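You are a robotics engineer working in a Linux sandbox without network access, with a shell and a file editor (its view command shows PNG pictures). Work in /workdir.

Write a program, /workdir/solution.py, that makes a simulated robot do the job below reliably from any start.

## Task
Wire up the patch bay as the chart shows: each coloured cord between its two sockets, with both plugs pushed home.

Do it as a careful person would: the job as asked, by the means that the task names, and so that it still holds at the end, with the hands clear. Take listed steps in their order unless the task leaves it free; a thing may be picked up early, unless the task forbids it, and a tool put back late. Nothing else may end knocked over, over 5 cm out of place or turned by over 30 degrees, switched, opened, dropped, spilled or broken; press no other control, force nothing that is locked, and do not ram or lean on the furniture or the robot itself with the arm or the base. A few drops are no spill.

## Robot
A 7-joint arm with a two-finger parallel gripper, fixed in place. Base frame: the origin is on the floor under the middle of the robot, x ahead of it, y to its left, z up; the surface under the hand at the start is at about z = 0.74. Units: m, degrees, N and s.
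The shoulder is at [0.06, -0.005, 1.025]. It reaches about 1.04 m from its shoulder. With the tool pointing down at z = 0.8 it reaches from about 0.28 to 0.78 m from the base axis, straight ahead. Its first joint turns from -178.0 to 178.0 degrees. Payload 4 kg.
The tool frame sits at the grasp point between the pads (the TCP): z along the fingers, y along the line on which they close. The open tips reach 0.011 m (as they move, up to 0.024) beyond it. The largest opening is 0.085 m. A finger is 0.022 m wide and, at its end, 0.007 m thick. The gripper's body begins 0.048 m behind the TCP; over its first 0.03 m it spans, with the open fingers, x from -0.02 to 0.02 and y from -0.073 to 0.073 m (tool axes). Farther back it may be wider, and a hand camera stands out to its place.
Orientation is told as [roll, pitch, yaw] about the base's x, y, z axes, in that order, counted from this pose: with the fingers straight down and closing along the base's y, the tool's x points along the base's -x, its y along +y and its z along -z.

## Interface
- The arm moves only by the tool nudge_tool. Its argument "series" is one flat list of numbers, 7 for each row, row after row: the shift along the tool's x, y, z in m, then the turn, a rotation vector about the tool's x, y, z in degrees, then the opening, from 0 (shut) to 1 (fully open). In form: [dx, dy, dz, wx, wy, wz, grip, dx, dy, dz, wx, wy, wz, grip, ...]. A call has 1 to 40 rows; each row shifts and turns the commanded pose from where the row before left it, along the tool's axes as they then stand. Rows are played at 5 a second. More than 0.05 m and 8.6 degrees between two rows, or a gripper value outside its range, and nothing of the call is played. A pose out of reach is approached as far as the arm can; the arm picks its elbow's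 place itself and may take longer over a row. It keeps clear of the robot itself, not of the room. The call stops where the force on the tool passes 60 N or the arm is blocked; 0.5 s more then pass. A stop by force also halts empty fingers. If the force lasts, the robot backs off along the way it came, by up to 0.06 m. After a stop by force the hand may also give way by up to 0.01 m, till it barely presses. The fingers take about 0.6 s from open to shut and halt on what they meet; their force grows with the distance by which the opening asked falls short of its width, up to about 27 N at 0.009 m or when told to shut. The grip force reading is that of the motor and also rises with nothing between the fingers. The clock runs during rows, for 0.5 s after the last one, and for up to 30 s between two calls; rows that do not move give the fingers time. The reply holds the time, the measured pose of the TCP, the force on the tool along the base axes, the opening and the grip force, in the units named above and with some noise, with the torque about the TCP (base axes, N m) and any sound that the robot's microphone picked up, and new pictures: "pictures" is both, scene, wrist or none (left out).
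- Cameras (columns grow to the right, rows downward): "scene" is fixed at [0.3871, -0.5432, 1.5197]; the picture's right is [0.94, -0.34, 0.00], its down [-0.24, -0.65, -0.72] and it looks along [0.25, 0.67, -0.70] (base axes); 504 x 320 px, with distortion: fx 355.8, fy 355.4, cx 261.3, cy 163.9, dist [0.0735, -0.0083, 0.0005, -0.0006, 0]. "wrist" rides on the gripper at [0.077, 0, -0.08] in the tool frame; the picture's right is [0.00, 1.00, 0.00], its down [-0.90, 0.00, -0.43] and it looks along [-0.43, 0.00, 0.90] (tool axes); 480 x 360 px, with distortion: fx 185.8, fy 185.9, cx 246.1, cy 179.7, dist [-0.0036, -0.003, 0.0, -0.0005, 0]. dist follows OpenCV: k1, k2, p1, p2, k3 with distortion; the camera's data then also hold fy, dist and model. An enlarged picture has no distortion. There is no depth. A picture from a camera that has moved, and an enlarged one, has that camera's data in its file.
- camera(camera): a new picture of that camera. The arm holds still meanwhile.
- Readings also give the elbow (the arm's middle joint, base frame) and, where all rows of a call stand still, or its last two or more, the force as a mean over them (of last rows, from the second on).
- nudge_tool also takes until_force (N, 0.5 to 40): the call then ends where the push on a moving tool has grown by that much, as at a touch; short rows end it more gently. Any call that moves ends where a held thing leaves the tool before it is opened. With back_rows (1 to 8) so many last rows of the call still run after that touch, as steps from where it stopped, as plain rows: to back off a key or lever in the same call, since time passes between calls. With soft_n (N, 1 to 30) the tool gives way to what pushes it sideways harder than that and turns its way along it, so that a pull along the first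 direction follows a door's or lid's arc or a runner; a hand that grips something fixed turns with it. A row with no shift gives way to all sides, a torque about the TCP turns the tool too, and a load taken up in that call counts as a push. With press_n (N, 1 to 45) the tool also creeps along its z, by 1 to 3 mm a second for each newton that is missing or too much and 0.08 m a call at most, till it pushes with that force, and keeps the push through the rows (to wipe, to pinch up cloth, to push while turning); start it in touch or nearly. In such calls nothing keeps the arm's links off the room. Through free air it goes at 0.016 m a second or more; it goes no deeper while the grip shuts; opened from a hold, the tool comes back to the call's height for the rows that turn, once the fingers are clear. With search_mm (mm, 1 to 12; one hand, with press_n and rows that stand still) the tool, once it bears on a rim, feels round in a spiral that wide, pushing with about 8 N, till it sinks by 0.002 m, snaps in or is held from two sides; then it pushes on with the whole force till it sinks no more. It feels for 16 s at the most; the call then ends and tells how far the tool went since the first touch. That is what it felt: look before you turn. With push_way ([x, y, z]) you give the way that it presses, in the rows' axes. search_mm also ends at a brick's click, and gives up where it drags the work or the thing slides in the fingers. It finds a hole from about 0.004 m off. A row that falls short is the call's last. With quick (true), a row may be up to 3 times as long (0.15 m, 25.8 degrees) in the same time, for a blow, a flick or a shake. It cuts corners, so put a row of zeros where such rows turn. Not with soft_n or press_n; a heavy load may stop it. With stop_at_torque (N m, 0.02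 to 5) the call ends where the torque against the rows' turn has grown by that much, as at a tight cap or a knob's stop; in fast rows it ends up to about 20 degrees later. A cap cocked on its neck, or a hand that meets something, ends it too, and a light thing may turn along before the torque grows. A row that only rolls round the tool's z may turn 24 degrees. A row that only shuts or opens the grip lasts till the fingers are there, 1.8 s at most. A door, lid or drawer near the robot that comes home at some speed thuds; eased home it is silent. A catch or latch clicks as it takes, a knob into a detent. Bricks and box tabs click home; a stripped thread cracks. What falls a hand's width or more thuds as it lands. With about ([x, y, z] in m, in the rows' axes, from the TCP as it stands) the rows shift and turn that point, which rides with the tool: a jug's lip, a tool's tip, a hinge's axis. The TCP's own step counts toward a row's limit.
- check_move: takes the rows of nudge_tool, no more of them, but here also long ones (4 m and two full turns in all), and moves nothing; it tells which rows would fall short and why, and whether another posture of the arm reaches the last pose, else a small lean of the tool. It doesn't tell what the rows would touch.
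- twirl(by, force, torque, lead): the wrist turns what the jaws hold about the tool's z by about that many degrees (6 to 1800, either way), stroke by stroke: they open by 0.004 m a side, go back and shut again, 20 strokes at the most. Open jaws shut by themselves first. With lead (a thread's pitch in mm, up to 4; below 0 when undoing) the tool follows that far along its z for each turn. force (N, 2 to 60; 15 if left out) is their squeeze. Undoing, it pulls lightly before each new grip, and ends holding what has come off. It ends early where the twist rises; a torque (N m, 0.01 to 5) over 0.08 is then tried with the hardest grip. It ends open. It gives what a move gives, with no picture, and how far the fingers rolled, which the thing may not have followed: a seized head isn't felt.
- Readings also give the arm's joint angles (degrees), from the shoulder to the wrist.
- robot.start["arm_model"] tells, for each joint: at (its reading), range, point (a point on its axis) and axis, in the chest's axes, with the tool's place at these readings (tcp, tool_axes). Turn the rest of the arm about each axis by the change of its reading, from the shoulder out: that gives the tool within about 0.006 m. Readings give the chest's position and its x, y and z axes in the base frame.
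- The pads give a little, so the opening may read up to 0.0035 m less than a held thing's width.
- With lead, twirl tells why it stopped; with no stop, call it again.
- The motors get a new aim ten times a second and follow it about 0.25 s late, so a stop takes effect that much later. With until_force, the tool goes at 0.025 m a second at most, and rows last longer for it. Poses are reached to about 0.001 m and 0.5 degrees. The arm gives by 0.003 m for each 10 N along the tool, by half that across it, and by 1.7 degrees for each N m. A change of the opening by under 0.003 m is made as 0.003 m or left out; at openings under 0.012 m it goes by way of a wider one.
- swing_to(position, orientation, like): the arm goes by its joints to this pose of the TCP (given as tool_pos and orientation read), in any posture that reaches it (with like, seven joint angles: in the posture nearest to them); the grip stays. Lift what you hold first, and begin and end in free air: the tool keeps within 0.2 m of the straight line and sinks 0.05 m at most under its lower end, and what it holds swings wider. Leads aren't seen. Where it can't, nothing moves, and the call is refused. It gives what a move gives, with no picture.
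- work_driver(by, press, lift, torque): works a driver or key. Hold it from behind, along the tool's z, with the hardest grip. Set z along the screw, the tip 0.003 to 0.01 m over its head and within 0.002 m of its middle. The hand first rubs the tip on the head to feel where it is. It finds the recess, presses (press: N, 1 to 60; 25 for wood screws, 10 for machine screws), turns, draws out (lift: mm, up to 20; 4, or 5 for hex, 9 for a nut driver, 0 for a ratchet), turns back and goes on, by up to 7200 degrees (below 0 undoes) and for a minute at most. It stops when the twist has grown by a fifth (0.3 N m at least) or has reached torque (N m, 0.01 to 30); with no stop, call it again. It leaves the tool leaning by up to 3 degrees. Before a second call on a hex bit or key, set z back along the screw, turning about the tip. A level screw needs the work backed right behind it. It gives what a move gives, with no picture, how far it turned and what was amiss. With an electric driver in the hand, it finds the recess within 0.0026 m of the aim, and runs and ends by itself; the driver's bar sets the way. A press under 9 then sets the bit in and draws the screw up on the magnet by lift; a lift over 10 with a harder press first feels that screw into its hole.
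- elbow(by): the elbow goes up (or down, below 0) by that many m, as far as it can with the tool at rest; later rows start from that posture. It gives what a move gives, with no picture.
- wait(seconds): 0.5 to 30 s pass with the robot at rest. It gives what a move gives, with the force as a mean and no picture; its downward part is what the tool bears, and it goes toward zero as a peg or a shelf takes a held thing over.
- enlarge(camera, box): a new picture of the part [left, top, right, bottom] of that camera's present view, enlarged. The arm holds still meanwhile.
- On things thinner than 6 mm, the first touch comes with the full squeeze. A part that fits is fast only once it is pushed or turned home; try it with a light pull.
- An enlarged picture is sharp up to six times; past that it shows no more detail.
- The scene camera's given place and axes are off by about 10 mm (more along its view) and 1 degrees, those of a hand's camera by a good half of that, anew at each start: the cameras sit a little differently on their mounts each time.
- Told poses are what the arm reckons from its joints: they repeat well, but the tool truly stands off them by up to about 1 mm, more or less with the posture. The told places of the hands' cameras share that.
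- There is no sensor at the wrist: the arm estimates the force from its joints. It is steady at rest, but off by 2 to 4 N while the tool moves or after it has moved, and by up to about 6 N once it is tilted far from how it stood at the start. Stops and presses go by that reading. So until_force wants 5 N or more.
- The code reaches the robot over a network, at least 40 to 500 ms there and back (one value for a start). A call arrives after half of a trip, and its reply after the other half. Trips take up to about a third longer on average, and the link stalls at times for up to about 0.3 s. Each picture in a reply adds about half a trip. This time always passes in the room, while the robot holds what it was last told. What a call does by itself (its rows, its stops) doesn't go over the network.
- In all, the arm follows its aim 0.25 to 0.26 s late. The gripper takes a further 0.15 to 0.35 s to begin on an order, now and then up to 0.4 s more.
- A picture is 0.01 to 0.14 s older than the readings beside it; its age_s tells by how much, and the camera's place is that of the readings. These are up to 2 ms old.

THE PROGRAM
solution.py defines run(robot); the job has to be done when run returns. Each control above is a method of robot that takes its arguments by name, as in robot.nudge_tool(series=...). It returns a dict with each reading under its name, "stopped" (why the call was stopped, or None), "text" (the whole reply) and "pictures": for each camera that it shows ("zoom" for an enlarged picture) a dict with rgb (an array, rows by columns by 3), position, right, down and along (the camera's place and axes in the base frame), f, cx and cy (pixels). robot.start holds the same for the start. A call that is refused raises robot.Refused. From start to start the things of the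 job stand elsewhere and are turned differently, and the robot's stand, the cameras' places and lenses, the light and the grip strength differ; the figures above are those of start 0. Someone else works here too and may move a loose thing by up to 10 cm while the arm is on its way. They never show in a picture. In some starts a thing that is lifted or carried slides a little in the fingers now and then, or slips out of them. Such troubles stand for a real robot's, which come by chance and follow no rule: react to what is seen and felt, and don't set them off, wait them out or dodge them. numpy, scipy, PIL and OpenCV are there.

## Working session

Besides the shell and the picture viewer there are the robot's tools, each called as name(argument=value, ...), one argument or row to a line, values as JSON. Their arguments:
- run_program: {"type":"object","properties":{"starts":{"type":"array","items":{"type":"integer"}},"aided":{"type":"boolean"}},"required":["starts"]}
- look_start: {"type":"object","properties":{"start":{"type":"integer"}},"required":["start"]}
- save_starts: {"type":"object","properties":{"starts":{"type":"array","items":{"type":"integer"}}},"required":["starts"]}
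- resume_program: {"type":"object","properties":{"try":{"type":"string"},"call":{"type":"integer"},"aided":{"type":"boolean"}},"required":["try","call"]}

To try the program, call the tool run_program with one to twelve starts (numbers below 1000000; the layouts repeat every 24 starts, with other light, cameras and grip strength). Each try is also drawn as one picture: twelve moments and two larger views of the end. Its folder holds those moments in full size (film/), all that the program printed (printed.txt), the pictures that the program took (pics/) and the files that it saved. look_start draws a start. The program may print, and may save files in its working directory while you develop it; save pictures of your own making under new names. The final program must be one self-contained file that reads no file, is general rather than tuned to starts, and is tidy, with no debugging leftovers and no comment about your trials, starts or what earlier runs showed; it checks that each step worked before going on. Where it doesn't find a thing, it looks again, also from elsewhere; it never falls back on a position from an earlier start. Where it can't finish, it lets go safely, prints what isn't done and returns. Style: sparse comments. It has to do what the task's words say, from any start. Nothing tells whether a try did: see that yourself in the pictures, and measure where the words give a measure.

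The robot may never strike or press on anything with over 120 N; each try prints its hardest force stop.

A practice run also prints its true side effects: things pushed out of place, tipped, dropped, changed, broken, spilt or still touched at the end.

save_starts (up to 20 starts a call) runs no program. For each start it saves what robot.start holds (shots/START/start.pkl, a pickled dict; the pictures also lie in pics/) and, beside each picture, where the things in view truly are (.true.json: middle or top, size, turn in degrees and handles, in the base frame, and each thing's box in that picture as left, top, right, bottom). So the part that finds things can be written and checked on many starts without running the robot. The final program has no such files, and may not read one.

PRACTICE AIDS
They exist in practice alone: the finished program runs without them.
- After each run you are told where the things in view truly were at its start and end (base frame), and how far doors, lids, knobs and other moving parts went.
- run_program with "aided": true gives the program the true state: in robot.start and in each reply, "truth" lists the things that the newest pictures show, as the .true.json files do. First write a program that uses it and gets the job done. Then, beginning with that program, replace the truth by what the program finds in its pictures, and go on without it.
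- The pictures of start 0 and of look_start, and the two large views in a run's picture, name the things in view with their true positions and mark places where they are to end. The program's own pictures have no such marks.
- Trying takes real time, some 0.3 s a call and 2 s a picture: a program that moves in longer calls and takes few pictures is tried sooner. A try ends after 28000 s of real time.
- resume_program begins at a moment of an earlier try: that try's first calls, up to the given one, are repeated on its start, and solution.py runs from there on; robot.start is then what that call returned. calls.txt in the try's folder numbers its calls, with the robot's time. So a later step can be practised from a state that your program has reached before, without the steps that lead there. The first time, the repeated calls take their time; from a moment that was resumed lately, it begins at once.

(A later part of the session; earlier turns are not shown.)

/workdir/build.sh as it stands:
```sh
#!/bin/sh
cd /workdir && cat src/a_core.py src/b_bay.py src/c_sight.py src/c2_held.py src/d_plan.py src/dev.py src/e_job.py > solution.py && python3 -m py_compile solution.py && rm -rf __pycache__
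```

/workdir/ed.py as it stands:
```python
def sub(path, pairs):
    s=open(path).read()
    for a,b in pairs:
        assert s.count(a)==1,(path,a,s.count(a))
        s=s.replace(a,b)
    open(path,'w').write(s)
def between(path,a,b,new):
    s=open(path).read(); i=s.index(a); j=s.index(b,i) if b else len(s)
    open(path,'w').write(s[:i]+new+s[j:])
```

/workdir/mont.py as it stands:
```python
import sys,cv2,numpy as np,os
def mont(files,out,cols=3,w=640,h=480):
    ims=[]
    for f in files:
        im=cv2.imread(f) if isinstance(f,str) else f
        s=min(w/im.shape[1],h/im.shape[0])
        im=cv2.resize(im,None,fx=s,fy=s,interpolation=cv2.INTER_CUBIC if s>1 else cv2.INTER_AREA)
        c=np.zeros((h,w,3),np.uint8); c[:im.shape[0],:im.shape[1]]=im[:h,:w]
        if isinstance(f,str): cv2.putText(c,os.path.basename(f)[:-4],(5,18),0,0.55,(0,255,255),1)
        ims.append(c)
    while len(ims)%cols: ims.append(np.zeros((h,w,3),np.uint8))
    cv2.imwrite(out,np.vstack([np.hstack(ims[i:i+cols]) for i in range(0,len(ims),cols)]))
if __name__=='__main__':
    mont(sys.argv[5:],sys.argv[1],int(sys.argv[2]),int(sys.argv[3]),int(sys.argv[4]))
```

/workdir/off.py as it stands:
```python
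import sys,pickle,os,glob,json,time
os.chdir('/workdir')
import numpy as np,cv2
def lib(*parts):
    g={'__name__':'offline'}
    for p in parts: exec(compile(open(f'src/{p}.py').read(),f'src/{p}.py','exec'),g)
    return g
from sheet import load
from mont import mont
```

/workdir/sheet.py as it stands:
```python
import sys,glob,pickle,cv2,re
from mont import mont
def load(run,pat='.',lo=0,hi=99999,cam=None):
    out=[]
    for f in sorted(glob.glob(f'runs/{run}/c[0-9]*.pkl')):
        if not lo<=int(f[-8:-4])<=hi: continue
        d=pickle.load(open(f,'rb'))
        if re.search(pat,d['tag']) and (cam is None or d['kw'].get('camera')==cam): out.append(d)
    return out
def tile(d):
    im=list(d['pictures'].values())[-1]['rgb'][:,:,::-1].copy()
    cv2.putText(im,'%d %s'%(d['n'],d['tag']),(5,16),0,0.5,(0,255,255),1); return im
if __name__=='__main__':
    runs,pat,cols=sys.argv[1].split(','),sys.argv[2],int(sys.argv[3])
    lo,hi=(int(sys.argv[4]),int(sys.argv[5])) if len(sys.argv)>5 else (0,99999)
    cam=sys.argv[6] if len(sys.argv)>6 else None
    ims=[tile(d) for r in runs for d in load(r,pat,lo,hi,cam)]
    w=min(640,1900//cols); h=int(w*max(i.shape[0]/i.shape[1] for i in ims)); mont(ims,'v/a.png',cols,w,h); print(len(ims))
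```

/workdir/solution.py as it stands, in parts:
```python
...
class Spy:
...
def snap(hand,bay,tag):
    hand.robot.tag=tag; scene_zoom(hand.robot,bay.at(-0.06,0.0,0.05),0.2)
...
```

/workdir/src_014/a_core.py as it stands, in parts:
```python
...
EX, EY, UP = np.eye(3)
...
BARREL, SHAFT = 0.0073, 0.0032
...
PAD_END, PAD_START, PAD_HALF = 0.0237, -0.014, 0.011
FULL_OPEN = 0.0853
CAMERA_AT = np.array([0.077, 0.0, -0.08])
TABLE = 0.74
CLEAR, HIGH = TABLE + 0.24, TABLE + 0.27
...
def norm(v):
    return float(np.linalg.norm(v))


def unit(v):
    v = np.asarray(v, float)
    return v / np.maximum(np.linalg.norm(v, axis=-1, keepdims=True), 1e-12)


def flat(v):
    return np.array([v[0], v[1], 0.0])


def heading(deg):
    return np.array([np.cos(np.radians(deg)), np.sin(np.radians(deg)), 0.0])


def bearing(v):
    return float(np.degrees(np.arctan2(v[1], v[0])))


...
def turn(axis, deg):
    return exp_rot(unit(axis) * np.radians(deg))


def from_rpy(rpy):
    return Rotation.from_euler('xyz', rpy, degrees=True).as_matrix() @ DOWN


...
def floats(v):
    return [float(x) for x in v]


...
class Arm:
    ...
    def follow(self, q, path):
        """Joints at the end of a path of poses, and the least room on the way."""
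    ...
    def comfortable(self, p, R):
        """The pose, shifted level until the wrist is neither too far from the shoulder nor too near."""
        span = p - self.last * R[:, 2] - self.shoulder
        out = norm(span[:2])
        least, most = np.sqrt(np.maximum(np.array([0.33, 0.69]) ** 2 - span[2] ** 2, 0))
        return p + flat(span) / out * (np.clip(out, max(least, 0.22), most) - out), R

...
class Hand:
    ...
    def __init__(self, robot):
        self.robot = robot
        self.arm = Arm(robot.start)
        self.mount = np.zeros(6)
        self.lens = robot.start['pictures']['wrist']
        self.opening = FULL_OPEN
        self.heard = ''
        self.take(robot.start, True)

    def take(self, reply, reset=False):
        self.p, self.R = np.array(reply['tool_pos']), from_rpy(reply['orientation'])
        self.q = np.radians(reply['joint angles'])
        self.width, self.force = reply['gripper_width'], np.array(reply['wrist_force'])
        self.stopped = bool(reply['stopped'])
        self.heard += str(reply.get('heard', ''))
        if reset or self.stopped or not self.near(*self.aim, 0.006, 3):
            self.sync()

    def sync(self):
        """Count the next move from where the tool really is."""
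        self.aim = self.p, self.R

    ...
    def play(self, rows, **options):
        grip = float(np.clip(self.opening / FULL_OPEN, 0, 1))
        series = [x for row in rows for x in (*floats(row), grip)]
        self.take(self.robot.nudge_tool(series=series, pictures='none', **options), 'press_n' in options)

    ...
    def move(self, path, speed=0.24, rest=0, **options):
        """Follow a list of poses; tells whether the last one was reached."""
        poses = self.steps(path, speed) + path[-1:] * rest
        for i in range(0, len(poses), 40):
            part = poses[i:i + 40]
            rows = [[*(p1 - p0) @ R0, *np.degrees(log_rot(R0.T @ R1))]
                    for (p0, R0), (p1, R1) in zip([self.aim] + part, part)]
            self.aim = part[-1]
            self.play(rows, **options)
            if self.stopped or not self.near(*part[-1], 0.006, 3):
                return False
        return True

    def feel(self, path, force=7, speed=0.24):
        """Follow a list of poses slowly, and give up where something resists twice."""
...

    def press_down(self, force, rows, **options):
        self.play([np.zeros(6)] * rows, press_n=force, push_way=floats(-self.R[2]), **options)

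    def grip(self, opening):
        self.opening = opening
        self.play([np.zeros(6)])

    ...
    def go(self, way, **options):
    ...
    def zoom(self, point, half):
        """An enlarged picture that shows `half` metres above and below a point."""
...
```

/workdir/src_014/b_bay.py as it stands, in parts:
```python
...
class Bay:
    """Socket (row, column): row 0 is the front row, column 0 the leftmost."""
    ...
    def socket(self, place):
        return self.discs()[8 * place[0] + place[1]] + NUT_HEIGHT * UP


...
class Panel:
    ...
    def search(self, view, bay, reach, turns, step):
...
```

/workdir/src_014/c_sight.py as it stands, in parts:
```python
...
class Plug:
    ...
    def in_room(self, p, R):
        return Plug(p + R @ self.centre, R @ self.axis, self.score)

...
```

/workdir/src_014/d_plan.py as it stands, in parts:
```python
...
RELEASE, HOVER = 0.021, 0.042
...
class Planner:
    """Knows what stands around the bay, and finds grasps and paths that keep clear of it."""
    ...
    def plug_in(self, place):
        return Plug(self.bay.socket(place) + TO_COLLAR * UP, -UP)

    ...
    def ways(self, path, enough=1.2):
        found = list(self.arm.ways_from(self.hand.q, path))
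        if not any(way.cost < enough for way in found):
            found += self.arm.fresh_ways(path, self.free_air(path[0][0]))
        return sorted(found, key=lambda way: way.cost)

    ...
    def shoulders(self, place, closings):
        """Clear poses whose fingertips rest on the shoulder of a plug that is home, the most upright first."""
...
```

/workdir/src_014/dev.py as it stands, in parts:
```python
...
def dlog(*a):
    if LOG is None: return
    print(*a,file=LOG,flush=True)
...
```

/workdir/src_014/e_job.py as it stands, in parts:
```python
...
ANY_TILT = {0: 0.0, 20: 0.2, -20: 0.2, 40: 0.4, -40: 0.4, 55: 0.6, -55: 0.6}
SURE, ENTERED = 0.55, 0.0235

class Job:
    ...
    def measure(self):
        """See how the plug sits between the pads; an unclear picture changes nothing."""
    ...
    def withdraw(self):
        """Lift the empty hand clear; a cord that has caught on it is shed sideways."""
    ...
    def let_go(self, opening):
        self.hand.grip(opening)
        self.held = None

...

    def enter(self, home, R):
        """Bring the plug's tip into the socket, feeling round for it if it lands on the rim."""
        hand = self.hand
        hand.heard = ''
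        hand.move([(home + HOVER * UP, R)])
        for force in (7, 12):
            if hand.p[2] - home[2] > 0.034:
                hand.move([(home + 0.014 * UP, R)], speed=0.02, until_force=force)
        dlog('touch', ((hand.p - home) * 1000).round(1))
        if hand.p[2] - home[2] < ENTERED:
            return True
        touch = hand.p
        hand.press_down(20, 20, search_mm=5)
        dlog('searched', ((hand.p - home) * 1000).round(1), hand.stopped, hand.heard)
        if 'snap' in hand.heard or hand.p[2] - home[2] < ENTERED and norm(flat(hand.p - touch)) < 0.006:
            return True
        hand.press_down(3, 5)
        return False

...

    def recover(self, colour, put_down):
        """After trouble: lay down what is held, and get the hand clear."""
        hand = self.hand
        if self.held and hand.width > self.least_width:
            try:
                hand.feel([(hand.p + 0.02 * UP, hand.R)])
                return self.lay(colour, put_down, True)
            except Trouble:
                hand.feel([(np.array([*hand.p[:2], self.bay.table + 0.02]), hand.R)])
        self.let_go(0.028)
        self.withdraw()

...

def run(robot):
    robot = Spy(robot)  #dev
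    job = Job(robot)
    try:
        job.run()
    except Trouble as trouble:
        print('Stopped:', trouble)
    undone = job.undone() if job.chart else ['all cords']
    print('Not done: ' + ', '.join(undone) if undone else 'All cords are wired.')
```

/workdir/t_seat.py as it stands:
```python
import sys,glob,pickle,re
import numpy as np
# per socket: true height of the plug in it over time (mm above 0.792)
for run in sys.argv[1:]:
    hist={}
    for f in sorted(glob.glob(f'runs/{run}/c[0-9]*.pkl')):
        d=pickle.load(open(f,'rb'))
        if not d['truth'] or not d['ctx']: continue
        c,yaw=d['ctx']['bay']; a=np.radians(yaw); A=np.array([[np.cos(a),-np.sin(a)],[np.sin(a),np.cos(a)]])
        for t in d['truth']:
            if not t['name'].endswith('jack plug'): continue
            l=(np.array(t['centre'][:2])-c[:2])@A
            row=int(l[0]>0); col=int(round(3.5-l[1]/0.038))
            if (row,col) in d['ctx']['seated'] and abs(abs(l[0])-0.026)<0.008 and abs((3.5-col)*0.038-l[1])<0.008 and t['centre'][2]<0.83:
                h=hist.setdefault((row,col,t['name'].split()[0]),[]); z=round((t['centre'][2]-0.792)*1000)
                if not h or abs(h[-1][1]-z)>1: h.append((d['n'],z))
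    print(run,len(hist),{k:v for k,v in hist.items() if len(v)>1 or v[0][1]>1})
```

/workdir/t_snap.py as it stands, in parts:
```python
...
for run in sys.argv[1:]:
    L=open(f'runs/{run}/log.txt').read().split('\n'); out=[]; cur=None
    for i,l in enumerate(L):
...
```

View /workdir/v/a.png

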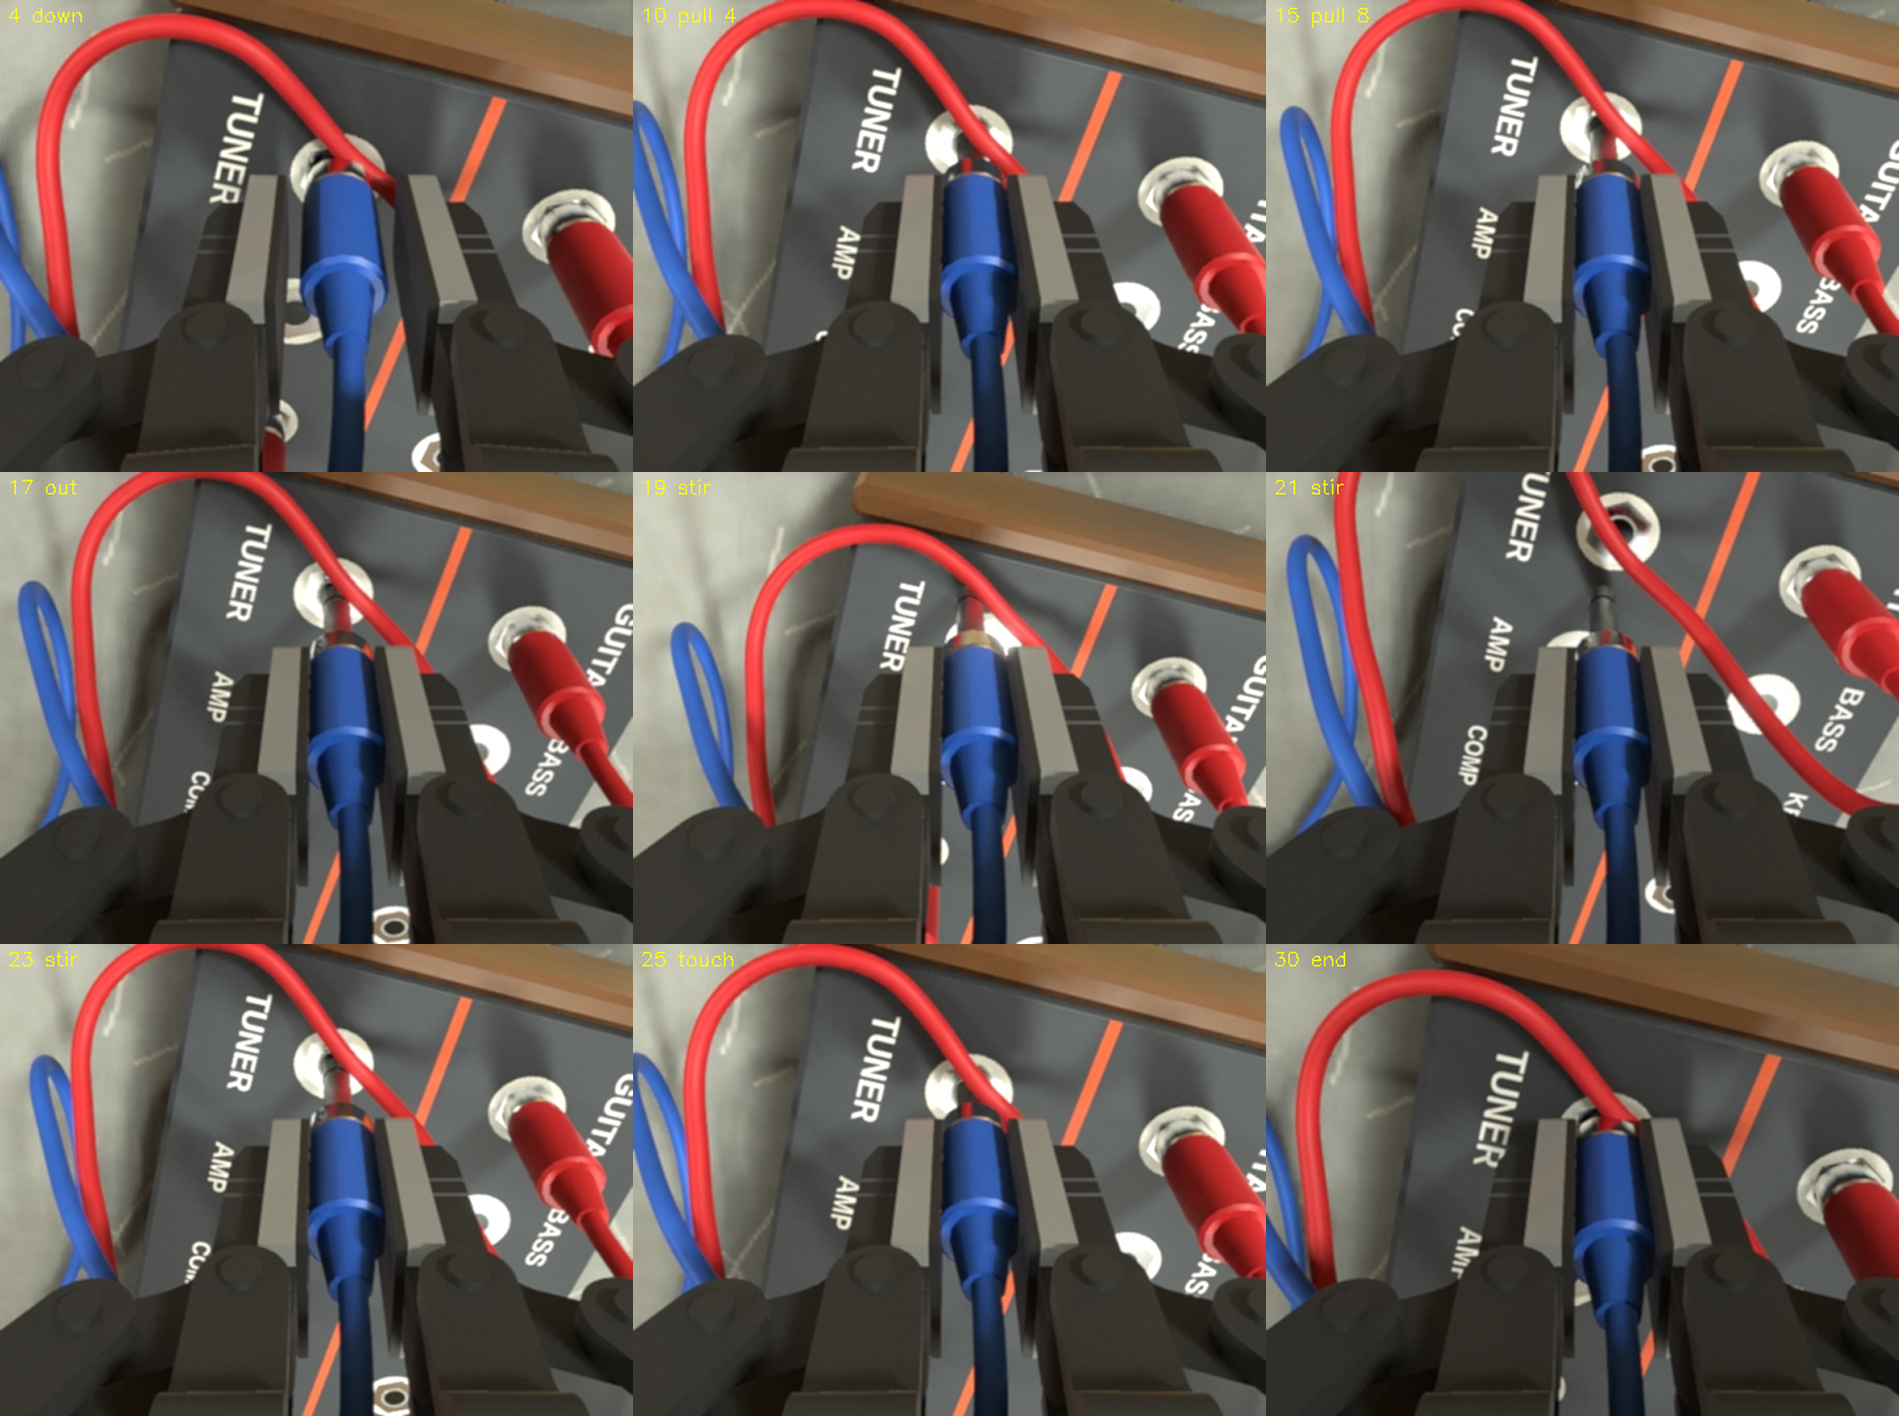

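```bash
cd /workdir; python3 t_seat.py $(ls runs | grep ^014); python3 - <<'EOF'
from off import *
from sheet import tile
cases=[('014_start25',139),('014_start37',131),('014_start25',360),('014_start31',357),('014_start36',409),('014_start29',414),('014_start39',421)]
ims=[]
for r,n in cases:
    ds=load(r,'hover',n-1,n+2)
    ims+= [tile(d) for d in ds[:2]]
mont(ims,'v/a.png',4,480,340)
EOF
```

```text
014_start25 10 {(0, 3, 'white'): [(373, 5)]}
014_start26 10 {}
014_start27 10 {}
014_start29 10 {(0, 1, 'orange'): [(428, 4)]}
014_start30 10 {}
014_start31 10 {(1, 0, 'red'): [(116, 10), (123, 0)], (0, 3, 'white'): [(371, 3)]}
014_start32 10 {}
014_start34 10 {(0, 3, 'white'): [(1139, 4), (1359, 0)]}
014_start35 10 {}
014_start36 10 {(0, 1, 'orange'): [(422, 4)]}
014_start37 10 {}
014_start39 10 {(0, 1, 'orange'): [(435, 7)]}
```

View /workdir/v/a.png

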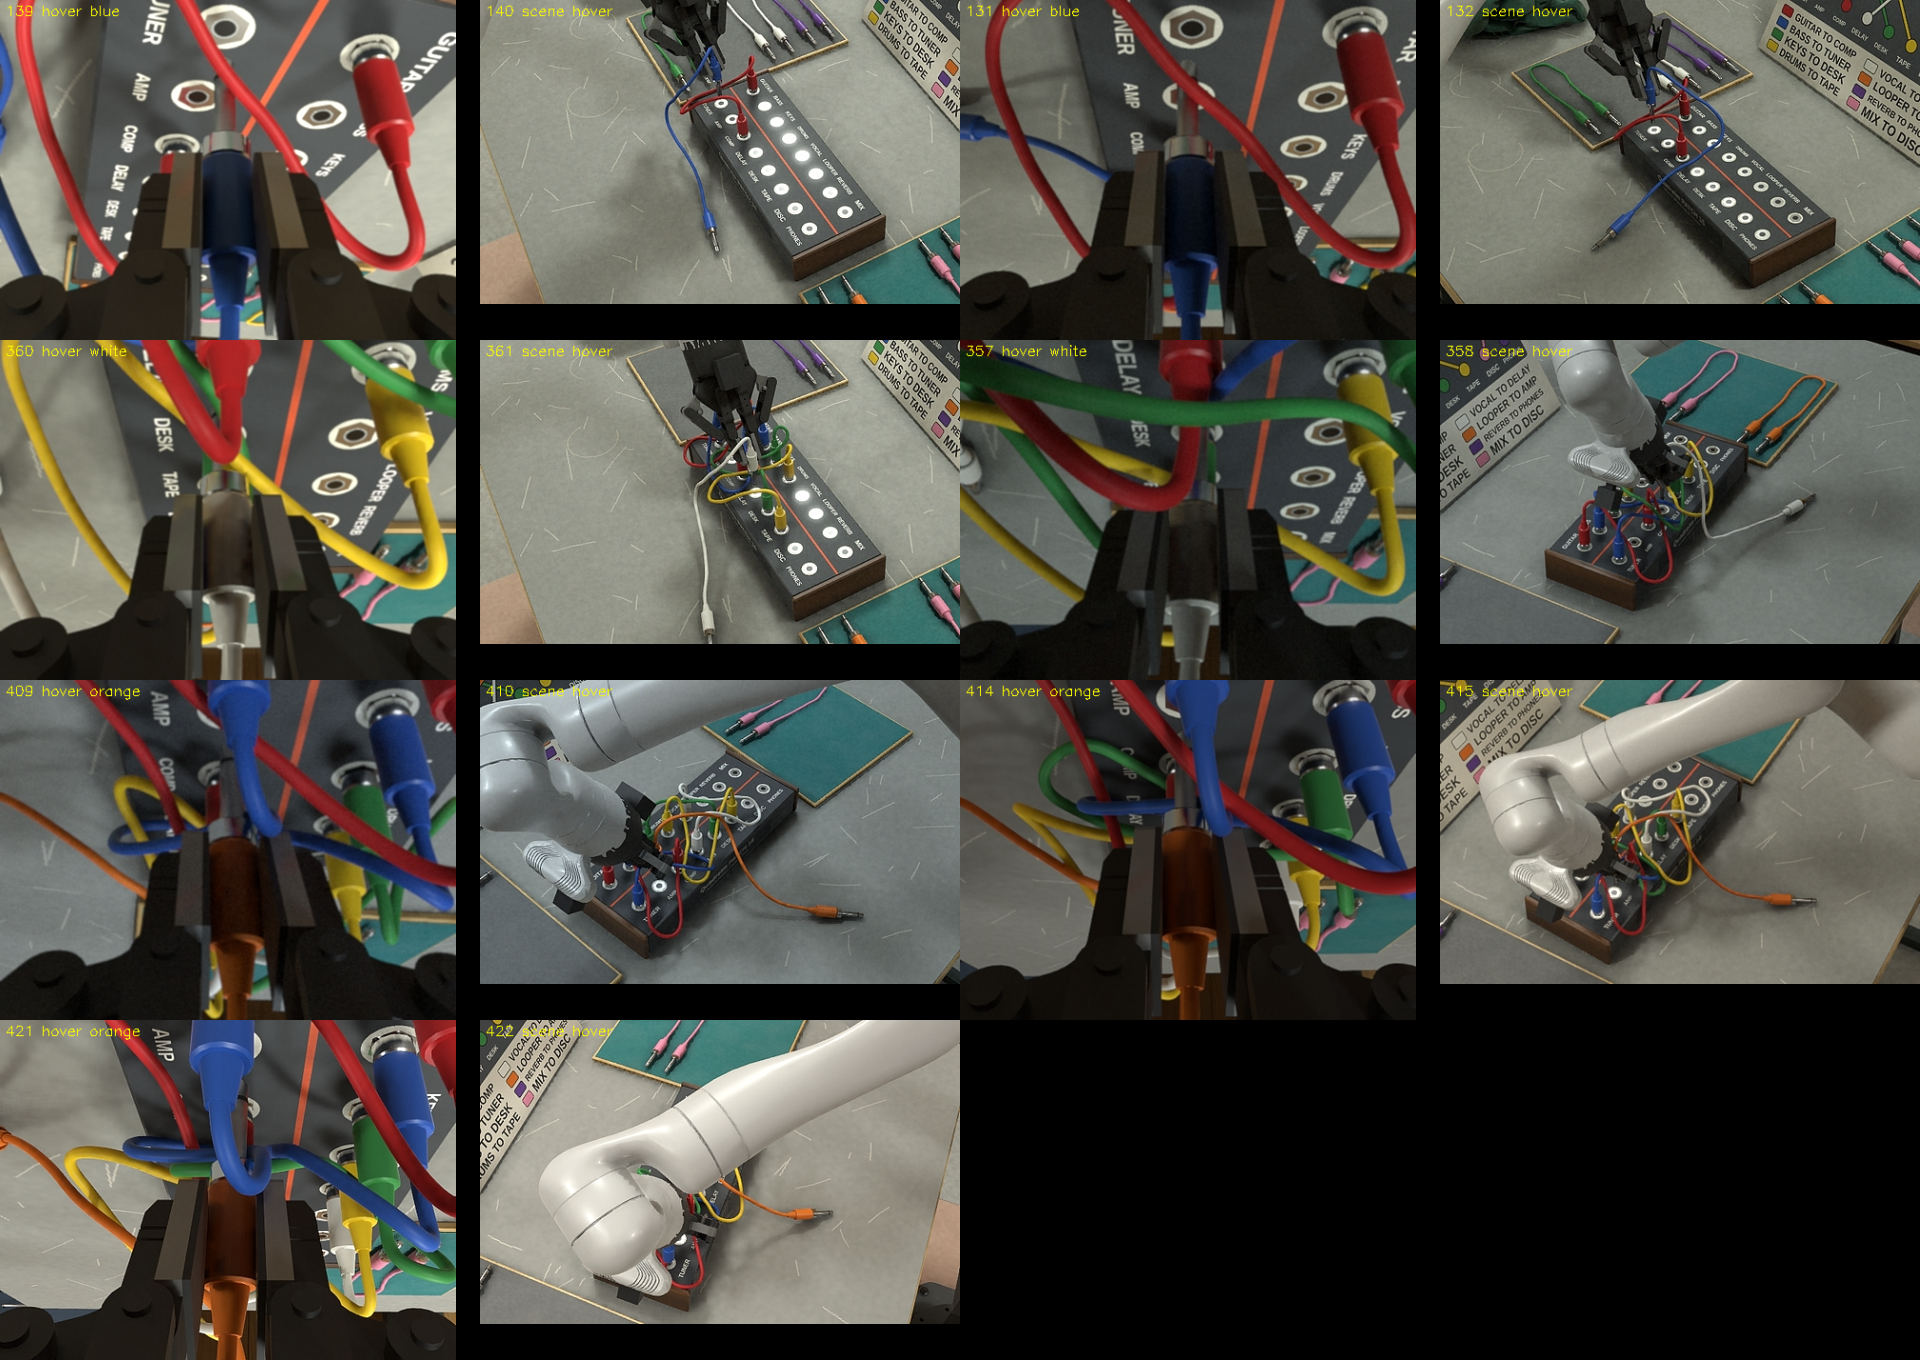

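```bash
cd /workdir; for r in $(ls runs | grep ^014); do echo $r; grep -nE "SHOULDER (touch|pushed)" -B1 runs/$r/log.txt | grep -vE "^--" | sed -E 's/ q=\[[^]]*\]//; s/real [0-9/]+//' | cut -c1-150 | grep -E "SHOULDER|nu " | paste - - | awk '{print}' | sed -E 's/^[0-9]+-  //; s/t=[0-9]+ //' | cut -c1-200; done
```

```text
014_start25
#151 nu p=[545, 352, 847] o=[0, 0, -74] F=[-2, -1, 3] w=0.0086  stopped in row 8: TOUCH	216:SHOULDER touch [ 0.8 -1.1  3.4] 0.0086 True
#156 nu p=[545, 353, 846] o=[0, 0, -74] F=[-4, 0, 6] w=0.0090  	222:SHOULDER pushed [ 0.7 -0.6  2.4] 0.009 
#372 nu p=[545, 238, 849] o=[0, 0, -89] F=[-2, -1, 3] w=0.0086  stopped in row 8: TOUCH	547:SHOULDER touch [-0.2 -1.2  5. ] 0.0086 True
#377 nu p=[545, 238, 848] o=[0, 0, -89] F=[-4, 0, 4] w=0.0090  	553:SHOULDER pushed [-0.  -1.1  4. ] 0.009 
#644 nu p=[546, 239, 868] o=[0, 0, -36] F=[-1, -2, 2] w=0.0168  stopped in row 4: TOUCH	957:SHOULDER touch [ 0.6 -0.4 24.7] 0.0168 True
#649 nu p=[551, 236, 849] o=[0, -1, -36] F=[0, -4, 5] w=0.0094  	963:SHOULDER pushed [ 5.5 -3.6  5.1] 0.0094 
#679 nu p=[546, 238, 854] o=[0, 0, -36] F=[0, -2, 4] w=0.0097  stopped in row 7: TOUCH	1004:SHOULDER touch [ 0.4 -1.5 10.6] 0.0097 True
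#684 nu p=[548, 238, 848] o=[0, 0, -36] F=[3, -2, 5] w=0.0086  	1010:SHOULDER pushed [ 2.9 -1.9  4.6] 0.0086 
#714 nu p=[546, 239, 859] o=[0, 0, -36] F=[-2, -1, 0] w=0.0094  stopped in row 5: TOUCH	1051:SHOULDER touch [ 0.6 -0.1 15.1] 0.0094 True
#719 nu p=[546, 239, 848] o=[0, 0, -36] F=[-3, -3, 6] w=0.0086  	1057:SHOULDER pushed [ 1.3 -0.4  4.2] 0.0086 
014_start26
014_start27
#637 nu p=[549, 42, 870] o=[0, 0, -33] F=[0, -2, 3] w=0.0087  stopped in row 3: TOUCH	950:SHOULDER touch [ 0.7 -1.2 26.3] 0.0087 True
#642 nu p=[550, 41, 844] o=[0, 0, -34] F=[2, -4, 6] w=0.0118  	956:SHOULDER pushed [ 1.6 -2.   0.6] 0.0118 
#666 nu p=[602, 8, 843] o=[0, 0, 147] F=[0, 0, 2] w=0.0091  stopped in row 8: TOUCH	987:SHOULDER touch [ 0.2  0.3 -0.6] 0.0091 True
#671 nu p=[603, 8, 843] o=[0, 0, 147] F=[1, 1, 4] w=0.0091  	993:SHOULDER pushed [ 0.8  0.1 -0.7] 0.0091 
014_start29
#427 nu p=[563, 176, 847] o=[0, 0, -94] F=[0, 0, 1] w=0.0090  stopped in row 8: TOUCH	640:SHOULDER touch [ 0.4 -0.2  3.5] 0.009 True
#432 nu p=[563, 176, 847] o=[0, 0, -94] F=[0, 0, 6] w=0.0090  	646:SHOULDER pushed [ 0.4 -0.1  2.8] 0.009 
014_start30
014_start31
#115 nu p=[604, 255, 853] o=[0, 0, -73] F=[-2, -1, 1] w=0.0089  stopped in row 7: TOUCH	164:SHOULDER touch [-0.2 -0.9  9.9] 0.0089 True
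#119 nu p=[604, 256, 843] o=[0, 0, -73] F=[-4, -1, 5] w=0.0084  	169:SHOULDER pushed [-0.1 -0.3 -0.1] 0.0084 snap
#370 nu p=[557, 140, 847] o=[0, 0, -88] F=[-3, -1, 2] w=0.0084  stopped in row 8: TOUCH	549:SHOULDER touch [-0.1 -0.1  3.3] 0.0084 True
#375 nu p=[557, 140, 846] o=[0, 0, -88] F=[-4, -1, 6] w=0.0089  	555:SHOULDER pushed [-0.   0.1  2.2] 0.0089 snap
#681 nu p=[611, 104, 866] o=[0, 0, 146] F=[-2, 1, 3] w=0.0091  stopped in row 5: TOUCH	1020:SHOULDER touch [ 0.9  0.4 22.2] 0.0091 True
#686 nu p=[611, 102, 844] o=[0, 0, 146] F=[-3, -1, 5] w=0.0089  	1026:SHOULDER pushed [ 1.  -1.8  0.3] 0.0089 
014_start32
#580 nu p=[606, 35, 845] o=[0, 0, -92] F=[-1, 1, 0] w=0.0084  stopped in row 8: TOUCH	876:SHOULDER touch [0.2 1.2 1.2] 0.0084 True
#583 nu p=[607, 36, 843] o=[0, 0, -92] F=[-4, 1, 5] w=0.0097  	880:SHOULDER pushed [ 0.9  1.5 -1.1] 0.0097 snap
014_start34
#541 nu p=[579, 177, 851] o=[0, 0, 87] F=[1, 1, 2] w=0.0092  stopped in row 8: TOUCH	794:SHOULDER touch [ 0.1 -1.2  6.3] 0.0092 True
#545 nu p=[579, 177, 843] o=[0, 0, 87] F=[-2, 1, 5] w=0.0092  	799:SHOULDER pushed [ 0.4 -1.2 -1. ] 0.0092 snap
#578 nu p=[632, 252, 847] o=[0, 1, -2] F=[2, 1, 1] w=0.0084  stopped in row 8: TOUCH	848:SHOULDER touch [-2.2  0.3  2.9] 0.0084 True
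#583 nu p=[632, 253, 847] o=[0, 0, -2] F=[2, 2, 4] w=0.0088  	854:SHOULDER pushed [-2.5  0.6  2.3] 0.0088 
#1138 nu p=[583, 254, 848] o=[0, 0, -92] F=[1, 0, 1] w=0.0088  stopped in row 8: TOUCH	1734:SHOULDER touch [ 0.3 -0.   3.2] 0.0088 True
#1143 nu p=[583, 255, 847] o=[0, 0, -92] F=[-2, -1, 6] w=0.0088  	1740:SHOULDER pushed [0.4 0.7 3. ] 0.0088 
#1273 nu p=[578, 179, 843] o=[0, 0, 53] F=[1, 0, 6] w=0.0092  	1934:SHOULDER touch [-0.4  0.1 -1.3] 0.0092 False
1936:SHOULDER pushed [-0.4  0.1 -1.3] 0.0092 	1944-  #1281 nu p=[583, 256, 870] o=[0, 0, -39] F=[-1, 0, 6] w=0.0104  stopped in row 4: TOUCH
1945:SHOULDER touch [ 0.3  1.5 25.2] 0.0104 True	1950-  #1286 nu p=[581, 260, 860] o=[1, 1, -39] F=[-3, 6, 7] w=0.0100  
1951:SHOULDER pushed [-0.9  5.8 15.4] 0.01 	2027-  #1342 nu p=[579, 178, 843] o=[0, 0, 53] F=[-1, -1, 6] w=0.0100  
2028:SHOULDER touch [ 0.2 -0.2 -1.3] 0.01 False	2030:SHOULDER pushed [ 0.2 -0.2 -1.3] 0.01 
#1350 nu p=[582, 256, 860] o=[0, 0, -38] F=[-1, 2, 5] w=0.0100  stopped in row 6: TOUCH	2039:SHOULDER touch [-0.2  2.1 15.8] 0.01 True
#1354 nu p=[582, 256, 852] o=[0, 0, -38] F=[2, 2, 5] w=0.0104  	2044:SHOULDER pushed [0.1 2.1 7.6] 0.0104 snap
014_start35
014_start36
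#421 nu p=[547, 223, 847] o=[0, 0, -86] F=[0, 0, 2] w=0.0094  stopped in row 8: TOUCH	631:SHOULDER touch [ 0.5 -0.8  3.8] 0.0094 True
#426 nu p=[547, 224, 847] o=[0, 0, -86] F=[-2, 0, 5] w=0.0094  	637:SHOULDER pushed [ 0.2 -0.3  3.8] 0.0094 
#681 nu p=[547, 224, 848] o=[0, 0, -68] F=[-2, 0, 0] w=0.0094  stopped in row 8: TOUCH	1017:SHOULDER touch [0.4 0.5 4.5] 0.0094 True
#686 nu p=[547, 225, 847] o=[0, 0, -68] F=[-2, 0, 5] w=0.0094  	1023:SHOULDER pushed [0.3 0.9 3.6] 0.0094 snap
014_start37
#143 nu p=[619, 211, 847] o=[0, 0, -93] F=[0, 0, 2] w=0.0084  stopped in row 8: TOUCH	206:SHOULDER touch [ 0.3 -1.   3. ] 0.0084 True
#147 nu p=[618, 211, 846] o=[0, 0, -93] F=[0, 1, 6] w=0.0093  	211:SHOULDER pushed [ 0.2 -1.1  2.6] 0.0093 snap
#649 nu p=[610, 59, 847] o=[0, 0, 52] F=[-1, 1, 4] w=0.0084  stopped in row 8: TOUCH	971:SHOULDER touch [ 0.9 -0.8  3.7] 0.0084 True
#654 nu p=[611, 61, 843] o=[0, 0, 52] F=[0, 0, 5] w=0.0093  	977:SHOULDER pushed [ 1.4  0.8 -0.5] 0.0093 
014_start39
#434 nu p=[528, 316, 858] o=[0, 0, -88] F=[-1, -1, 1] w=0.0084  stopped in row 4: TOUCH	651:SHOULDER touch [ 0.4 -1.4 14.6] 0.0084 True
#439 nu p=[527, 317, 849] o=[-1, 0, -88] F=[-3, 0, 5] w=0.0088  	657:SHOULDER pushed [-0.7  0.1  5.9] 0.0088 
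#672 nu p=[526, 317, 850] o=[0, 0, -69] F=[-1, 0, 0] w=0.0092  stopped in row 7: TOUCH	1004:SHOULDER touch [-1.4  0.2  7.3] 0.0092 True
#677 nu p=[527, 318, 849] o=[0, 0, -69] F=[-4, -1, 4] w=0.0092  	1010:SHOULDER pushed [-0.8  0.5  6.2] 0.0092 
#709 nu p=[526, 317, 850] o=[0, 0, -69] F=[-1, 0, 0] w=0.0092  stopped in row 8: TOUCH	1053:SHOULDER touch [-1.4 -0.   6.8] 0.0092 True
#714 nu p=[527, 317, 849] o=[0, 0, -69] F=[-4, -2, 6] w=0.0092  	1059:SHOULDER pushed [-0.8  0.3  6.5] 0.0092 
#746 nu p=[528, 317, 857] o=[0, 0, -70] F=[-1, -1, -2] w=0.0088  stopped in row 6: TOUCH	1102:SHOULDER touch [ 0.  -0.4 14.1] 0.0088 True
#751 nu p=[527, 317, 848] o=[0, 0, -69] F=[-4, -2, 4] w=0.0092  	1108:SHOULDER pushed [-0.8 -0.1  5. ] 0.0092 
```

```bash
cd /workdir; python3 - <<'EOF'
from ed import *
sub('src/a_core.py',[('''    def press_down(self, force, rows, **options):
        self.play([np.zeros(6)] * rows, press_n=force, push_way=floats(-self.R[2]), **options)
''','''    def press_down(self, force, rows, lean=12, **options):
        """Press downwards; aiming a little towards the shoulder makes up for the way the arm yields."""
        way = turn(np.cross(UP, self.p - self.arm.shoulder), lean) @ -UP
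        self.play([np.zeros(6)] * rows, press_n=force, push_way=floats(way @ self.R), **options)
''')])
between('src/e_job.py','    def enter(self','    def recover(self','''    def stir(self, home, R):
        """Circle the plug's tip round the socket, so that cords slip out from under its collar."""
        level = home + STIR * UP
        self.hand.feel([(level + radius * heading(way), R) for radius, way in
                        [(0, 0), *product([0.012], range(0, 406, 45)), (0, 0)]], 8, 0.05)

    def enter(self, home, R):
        """Bring the plug's tip into the socket, feeling round for it if it lands on the rim."""
        hand = self.hand
        hand.heard = ''
        hand.move([(home + STIR * UP, R)])
        for force in (7, 12):
            if hand.p[2] - home[2] > 0.033:
                hand.move([(home + 0.014 * UP, R)], speed=0.02, until_force=force)
        dlog('touch', ((hand.p - home) * 1000).round(1))
        if hand.p[2] - home[2] < ENTERED:
            return True
        touch = hand.p
        hand.press_down(20, 20, 0, search_mm=5)
        dlog('searched', ((hand.p - home) * 1000).round(1), hand.stopped, hand.heard)
        if 'snap' in hand.heard or hand.p[2] - home[2] < ENTERED and norm(flat(hand.p - touch)) < 0.006:
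            return True
        hand.press_down(3, 5, 0)
        return False

    def push(self, floor=0.0):
        """Press ever harder till the plug snaps in or the hand is down, then ease off; tells the force used."""
        hand, used = self.hand, 0
        for force in (25, 25, 35, 45):
            if 'snap' not in hand.heard and hand.p[2] > floor:
                hand.press_down(force, 9)
                used = force
        hand.press_down(5, 6)
        return used

    def seat(self, colour, place, closing):
        """Push the held plug home and leave it; False if it turns out to be outside the socket."""
        hand, home = self.hand, self.planner.plug_in(place).centre
        force = self.push()
        dlog('pushed', ((self.held.in_room(hand.p, hand.R).centre - home) * 1000).round(1), force, hand.heard)
        if 'snap' not in hand.heard:
            self.measure()
        proud = self.held.in_room(hand.p, hand.R).centre[2] - home[2]
        if 'snap' not in hand.heard and proud > ENTERED:
            return False
        self.let_go(RELEASE)
        self.planner.seated[place] = colour
        if 'snap' not in hand.heard or force > 25 or not -0.003 < proud < 0.001:
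            self.secure(place, closing)
        self.back_off()
        return True

    def secure(self, place, closing):
        """Make sure by touch that the plug between the open fingers is home."""
        hand = self.hand
        self.unsure.add(place)
        for twist in (0, 0, 60, -30, 30):
            closings = [closing + twist * share for share in (1, -1, 0.5, -0.5, 0)]
            poses = (pose for pose in self.planner.shoulders(place, closings)
                     if self.arm.follow(hand.q, [(pose[0] + 0.02 * UP, pose[1]), pose])[1] > 2)
            pose = next(poses, None)
            if pose is None:
                return
            if self.press_shoulder(*pose):
                return self.unsure.discard(place)
            self.comb(*pose)

    def press_shoulder(self, p, R):
        """Push a plug with the fingertips closed behind its barrel; tells whether it is home."""
        hand = self.hand
        if not hand.feel([(p + 0.02 * UP, R)], 10):
            return False
        hand.grip(0.009)
        hand.heard = ''
        hand.move([(p - 0.008 * UP, R)], speed=0.02, until_force=7)
        dlog('SHOULDER touch', ((hand.p - p) * 1000).round(1), hand.width, hand.stopped)
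        self.push(p[2] - 0.0005)
        dlog('SHOULDER pushed', ((hand.p - p) * 1000).round(1), hand.width, hand.heard)
        snap_held(hand, 'shoulder')  #dev
        home = abs(hand.p[2] - p[2]) < 0.0014 or -0.003 < hand.p[2] - p[2] < 0 and hand.width < 0.012
        hand.grip(RELEASE)
        return home

    def comb(self, p, R):
        """Free a cord from under a plug's collar: ease the plug up, and slide the fingertips past it."""
        hand = self.hand
        hand.reset()
        hand.feel([(p - 0.014 * UP, R)], 8, 0.025)
        hand.grip(0)
        low = hand.p[2]
        for _ in range(8):
            if hand.p[2] < low + 0.0015 and abs(hand.width - 2 * BARREL) < 0.003:
                hand.shift(0.003 * UP)
        dlog('COMB eased', round((hand.p[2] - low) * 1000, 1), hand.width)
        hand.grip(RELEASE)
        hand.reset()
        along = 0.022 * unit(flat(R[:, 0]))
        for start, end in ((p - along, p + along), (p + along, p - along)):
            hand.feel([(np.array([*start[:2], hand.p[2]]), R), (start - 0.036 * UP, R)], 6, 0.025)
            dlog('COMB down', ((hand.p - p) * 1000).round(1))
            hand.shift(0.002 * UP)
            hand.feel([(np.array([*end[:2], hand.aim[0][2]]), R)], 7, 0.025)
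            dlog('COMB along', ((hand.p - p) * 1000).round(1))
            snap_held(hand, 'comb')  #dev
        hand.feel([(np.array([*p[:2], hand.aim[0][2]]), R), (p + 0.02 * UP, R)], 10)
        snap_held(hand, 'combed')  #dev

    def back_off(self):
        hand = self.hand
        hand.feel([(hand.p - 0.045 * hand.R[:, 2], hand.R)])
        self.withdraw()

    def press_again(self, place):
        """Come down on a plug that stands proud, the fingers on either side of its cord."""
        hand, planner = self.hand, self.planner
        twins = [other for other, colour in planner.seated.items() if colour == planner.seated[place] and other != place]
        cord = bearing(self.bay.socket(twins[0]) - self.bay.socket(place)) if twins else 180
        for p, R in planner.shoulders(place, [cord + way for way in (90, -90, 65, -65, 115, -115)]):
            for way in planner.ways([self.arm.comfortable(np.array([*p[:2], HIGH]), R), (p, R)])[:1]:
                hand.opening = RELEASE
                if hand.go(way._replace(poses=way.poses[:-1])):
                    self.secure(place, bearing(R[:, 1]))
                return self.back_off()

''')
sub('src/e_job.py',[('SURE, ENTERED = 0.55, 0.0235','SURE, ENTERED, STIR = 0.55, 0.0235, 0.0345')])
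open('src/dev.py','a').write('''
def snap_held(hand,tag):
    hand.robot.tag=tag; hand.zoom(hand.p+0.035*hand.R[:,2],0.05)
''')
EOF
grep -n "def play" -B2 -A6 src/a_core.py; grep -h "commanded pose" -r runs/019_start25/log.txt | head -3; cat runs/019_start25/log.txt | cut -c1-220 | head -40
```

```text
299-        return norm(self.p - p) < shift and np.degrees(norm(log_rot(self.R.T @ R))) < deg
300-
301:    def play(self, rows, **options):
302-        grip = float(np.clip(self.opening / FULL_OPEN, 0, 1))
303-        series = [x for row in rows for x in (*floats(row), grip)]
304-        self.take(self.robot.nudge_tool(series=series, pictures='none', **options), 'press_n' in options)
305-
306-    def steps(self, path, speed, spin=42.0):
307-        """A path from the present aim, cut into the poses of single rows."""
  #1 camera picture 
  #2 camera picture 
  #3 nu t=303 p=[545, 353, 821] o=[0, 0, -74] F=[-2, 0, 2] w=0.0207 q=[27, 53, -19, 69, 18, 61, 58] real 9/11 
  #4 enlarge picture down
  #5 nu t=304 p=[545, 352, 821] o=[0, 0, -74] F=[-2, 0, 2] w=0.0137 q=[27, 53, -19, 69, 18, 61, 58] real 6/19 
  #6 nu t=305 p=[545, 352, 822] o=[0, 0, -74] F=[-1, 0, -2] w=0.0137 q=[27, 53, -19, 69, 18, 61, 58] real 4/22 
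  #7 nu t=306 p=[545, 352, 822] o=[0, 0, -74] F=[0, 1, -8] w=0.0137 q=[27, 53, -19, 69, 18, 61, 58] real 4/26 
  #8 nu t=307 p=[545, 352, 840] o=[0, 0, -74] F=[-4, -2, -1] w=0.0137 q=[27, 52, -20, 67, 17, 65, 59] real 7/33 
  #9 nu t=308 p=[545, 353, 836] o=[0, -1, -74] F=[-4, -4, 4] w=0.0137 q=[27, 52, -19, 67, 17, 64, 58] real 6/39 
  #10 enlarge picture pull 4
  #11 nu t=309 p=[545, 353, 836] o=[0, -1, -74] F=[-3, -3, 0] w=0.0137 q=[27, 52, -19, 67, 17, 64, 58] real 4/43 
  #12 nu t=310 p=[545, 353, 839] o=[0, -1, -74] F=[-2, -3, 0] w=0.0137 q=[27, 52, -19, 67, 17, 64, 58] real 4/47 
  #13 nu t=310 p=[545, 353, 842] o=[0, 0, -74] F=[-3, -3, -1] w=0.0137 q=[27, 52, -20, 66, 17, 65, 58] real 5/52 
  #14 nu t=311 p=[544, 354, 846] o=[0, 0, -74] F=[-2, -1, 0] w=0.0137 q=[27, 51, -20, 67, 17, 65, 58] real 4/56 
  #15 enlarge picture pull 8
  #16 nu t=312 p=[545, 354, 851] o=[0, 0, -74] F=[-3, -1, 0] w=0.0137 q=[27, 51, -20, 66, 17, 66, 59] real 5/62 
  #17 enlarge picture out
  #18 nu t=315 p=[536, 367, 850] o=[0, 0, -74] F=[-1, -2, 0] w=0.0137 q=[28, 51, -20, 66, 17, 66, 57] real 13/76 
  #19 enlarge picture stir
  #20 nu t=318 p=[545, 337, 851] o=[0, 0, -74] F=[-2, -1, 0] w=0.0137 q=[25, 50, -20, 69, 17, 64, 60] real 12/89 
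  #21 enlarge picture stir
  #22 nu t=320 p=[544, 354, 851] o=[0, 0, -74] F=[-1, -2, 0] w=0.0137 q=[27, 51, -20, 66, 17, 66, 59] real 13/103 
  #23 enlarge picture stir
  #24 nu t=322 p=[545, 353, 835] o=[0, 0, -74] F=[-2, -2, 5] w=0.0133 q=[27, 52, -20, 67, 17, 64, 58] real 7/111 
  #25 enlarge picture touch
  #26 nu t=325 p=[544, 352, 821] o=[1, 0, -75] F=[-3, -4, 26] w=0.0133 q=[27, 52, -19, 70, 18, 60, 58] real 11/122 
  #27 nu t=327 p=[544, 352, 821] o=[1, 0, -75] F=[-3, -3, 27] w=0.0133 q=[27, 52, -19, 70, 18, 60, 58] real 10/133 
  #28 nu t=329 p=[544, 352, 816] o=[1, 0, -75] F=[-3, -4, 37] w=0.0133 q=[27, 53, -19, 71, 18, 58, 58] real 14/147 
  #29 nu t=331 p=[544, 352, 816] o=[0, 0, -74] F=[0, -1, 4] w=0.0133 q=[27, 53, -19, 69, 18, 60, 58] real 12/159 
  #30 enlarge picture end
```

```bash
cd /workdir; python3 - <<'EOF'
from ed import *
sub('src/a_core.py',[('''push_way=floats(way @ self.R), **options)
''','''push_way=floats(way @ self.R), **options)
        if not self.stopped:
            self.aim = self.p + YIELD * force * way, self.R

    def shift(self, step):
        """Move the aim by a small step, whatever holds the tool back."""
        self.aim = self.aim[0] + step, self.aim[1]
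        self.play([np.r_[step @ self.aim[1], 0, 0, 0]])

    def rest(self):
        self.play([np.zeros(6)] * 2)
        self.sync()
'''),("pictures='none', **options), 'press_n' in options)","pictures='none', **options))"),
('''self.take(robot.start, True)

    def take(self, reply, reset=False):''','''self.aim = np.array(robot.start['tool_pos']), from_rpy(robot.start['orientation'])
        self.take(robot.start)

    def take(self, reply):'''),("if reset or self.stopped or","if self.stopped or"),
("FULL_OPEN = 0.0853\n","FULL_OPEN = 0.0853\nYIELD = 0.00055  # how far the arm gives for each newton\n")])
sub('src/e_job.py',[('''        hand.reset()
        hand.feel([(p - 0.014''','''        hand.feel([(p - 0.014'''),
('''        for _ in range(8):
            if hand.p[2] < low + 0.0015 and abs(hand.width - 2 * BARREL) < 0.003:
                hand.shift(0.003 * UP)''','''        for _ in range(11):
            if hand.p[2] < low + 0.002 and abs(hand.width - 2 * BARREL) < 0.003:
                hand.shift(0.002 * UP)'''),
('''        hand.reset()
        along''','''        hand.rest()
        along''')])
EOF
cat > src/x_resume.py <<'EOF'

def restore(robot):
    robot = Spy(robot)
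    robot.start = {**robot.start, 'pictures': {**robot.camera(camera='wrist')['pictures'], **robot.camera(camera='scene')['pictures']}}
    job = Job(robot); hand = job.hand
    hand.mount = np.array(STATE['mount']); job.bay = Bay(*STATE['bay']); job.planner = Planner(hand, job.bay)
    job.grey = np.array(STATE['grey']); job.planner.seated = dict(STATE['seated']); job.planner.chart = tuple(np.array(c) for c in STATE['chart'])
    job.hints = {k: np.array(v) for k, v in STATE['hints'].items()}; job.touched = set(STATE['touched'])
    job.track_bay = lambda slack: True
    job.chart = dict(red=((0,2),(1,0)), blue=((0,0),(1,1)), green=((0,4),(1,2)), yellow=((0,5),(1,3)), white=((0,3),(1,4)), orange=((0,1),(1,5)), purple=((0,7),(1,6)), pink=((0,6),(1,7)))
    return job
EOF
cat > mkres.py <<'EOF'
import sys,re,subprocess
# mkres.py RUN CALL BODYFILE : builds solution.py that restores the job state in force at CALL
run,call,body=sys.argv[1],int(sys.argv[2]),sys.argv[3]
L=open(f'runs/{run}/log.txt').read().split('\n'); st=head=None
for i,l in enumerate(L):
    if l.startswith('STATE') and int(l.split()[1])<=call: st=l.split(' ',2)[2]; head=L[i-1]
colour=head.split()[1]; place=re.search(r'\(\d, \d\)',head).group(0)
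subprocess.run(['./build.sh'])
s=open('solution.py').read(); s=s[:s.index('def run(robot)')]
s+=f'\nSTATE={st}\nCOLOUR,PLACE={colour!r},{place}\n'+open('src/x_resume.py').read()+open(body).read()
open('solution.py','w').write(s); print(head)
EOF
cat > src/x_secure.py <<'EOF'

def run(robot):
    job = restore(robot); hand = job.hand; hand.opening = RELEASE; hand.rest()
    job.planner.seated[PLACE] = COLOUR
    job.secure(PLACE, bearing(hand.R[:, 1]))
    job.back_off(); snap(hand, job.bay, 'scene end')
    print(job.unsure)
EOF
python3 mkres.py 014_start25 157 src/x_secure.py
```

```text
== blue (0, 0) twin None laid True
```

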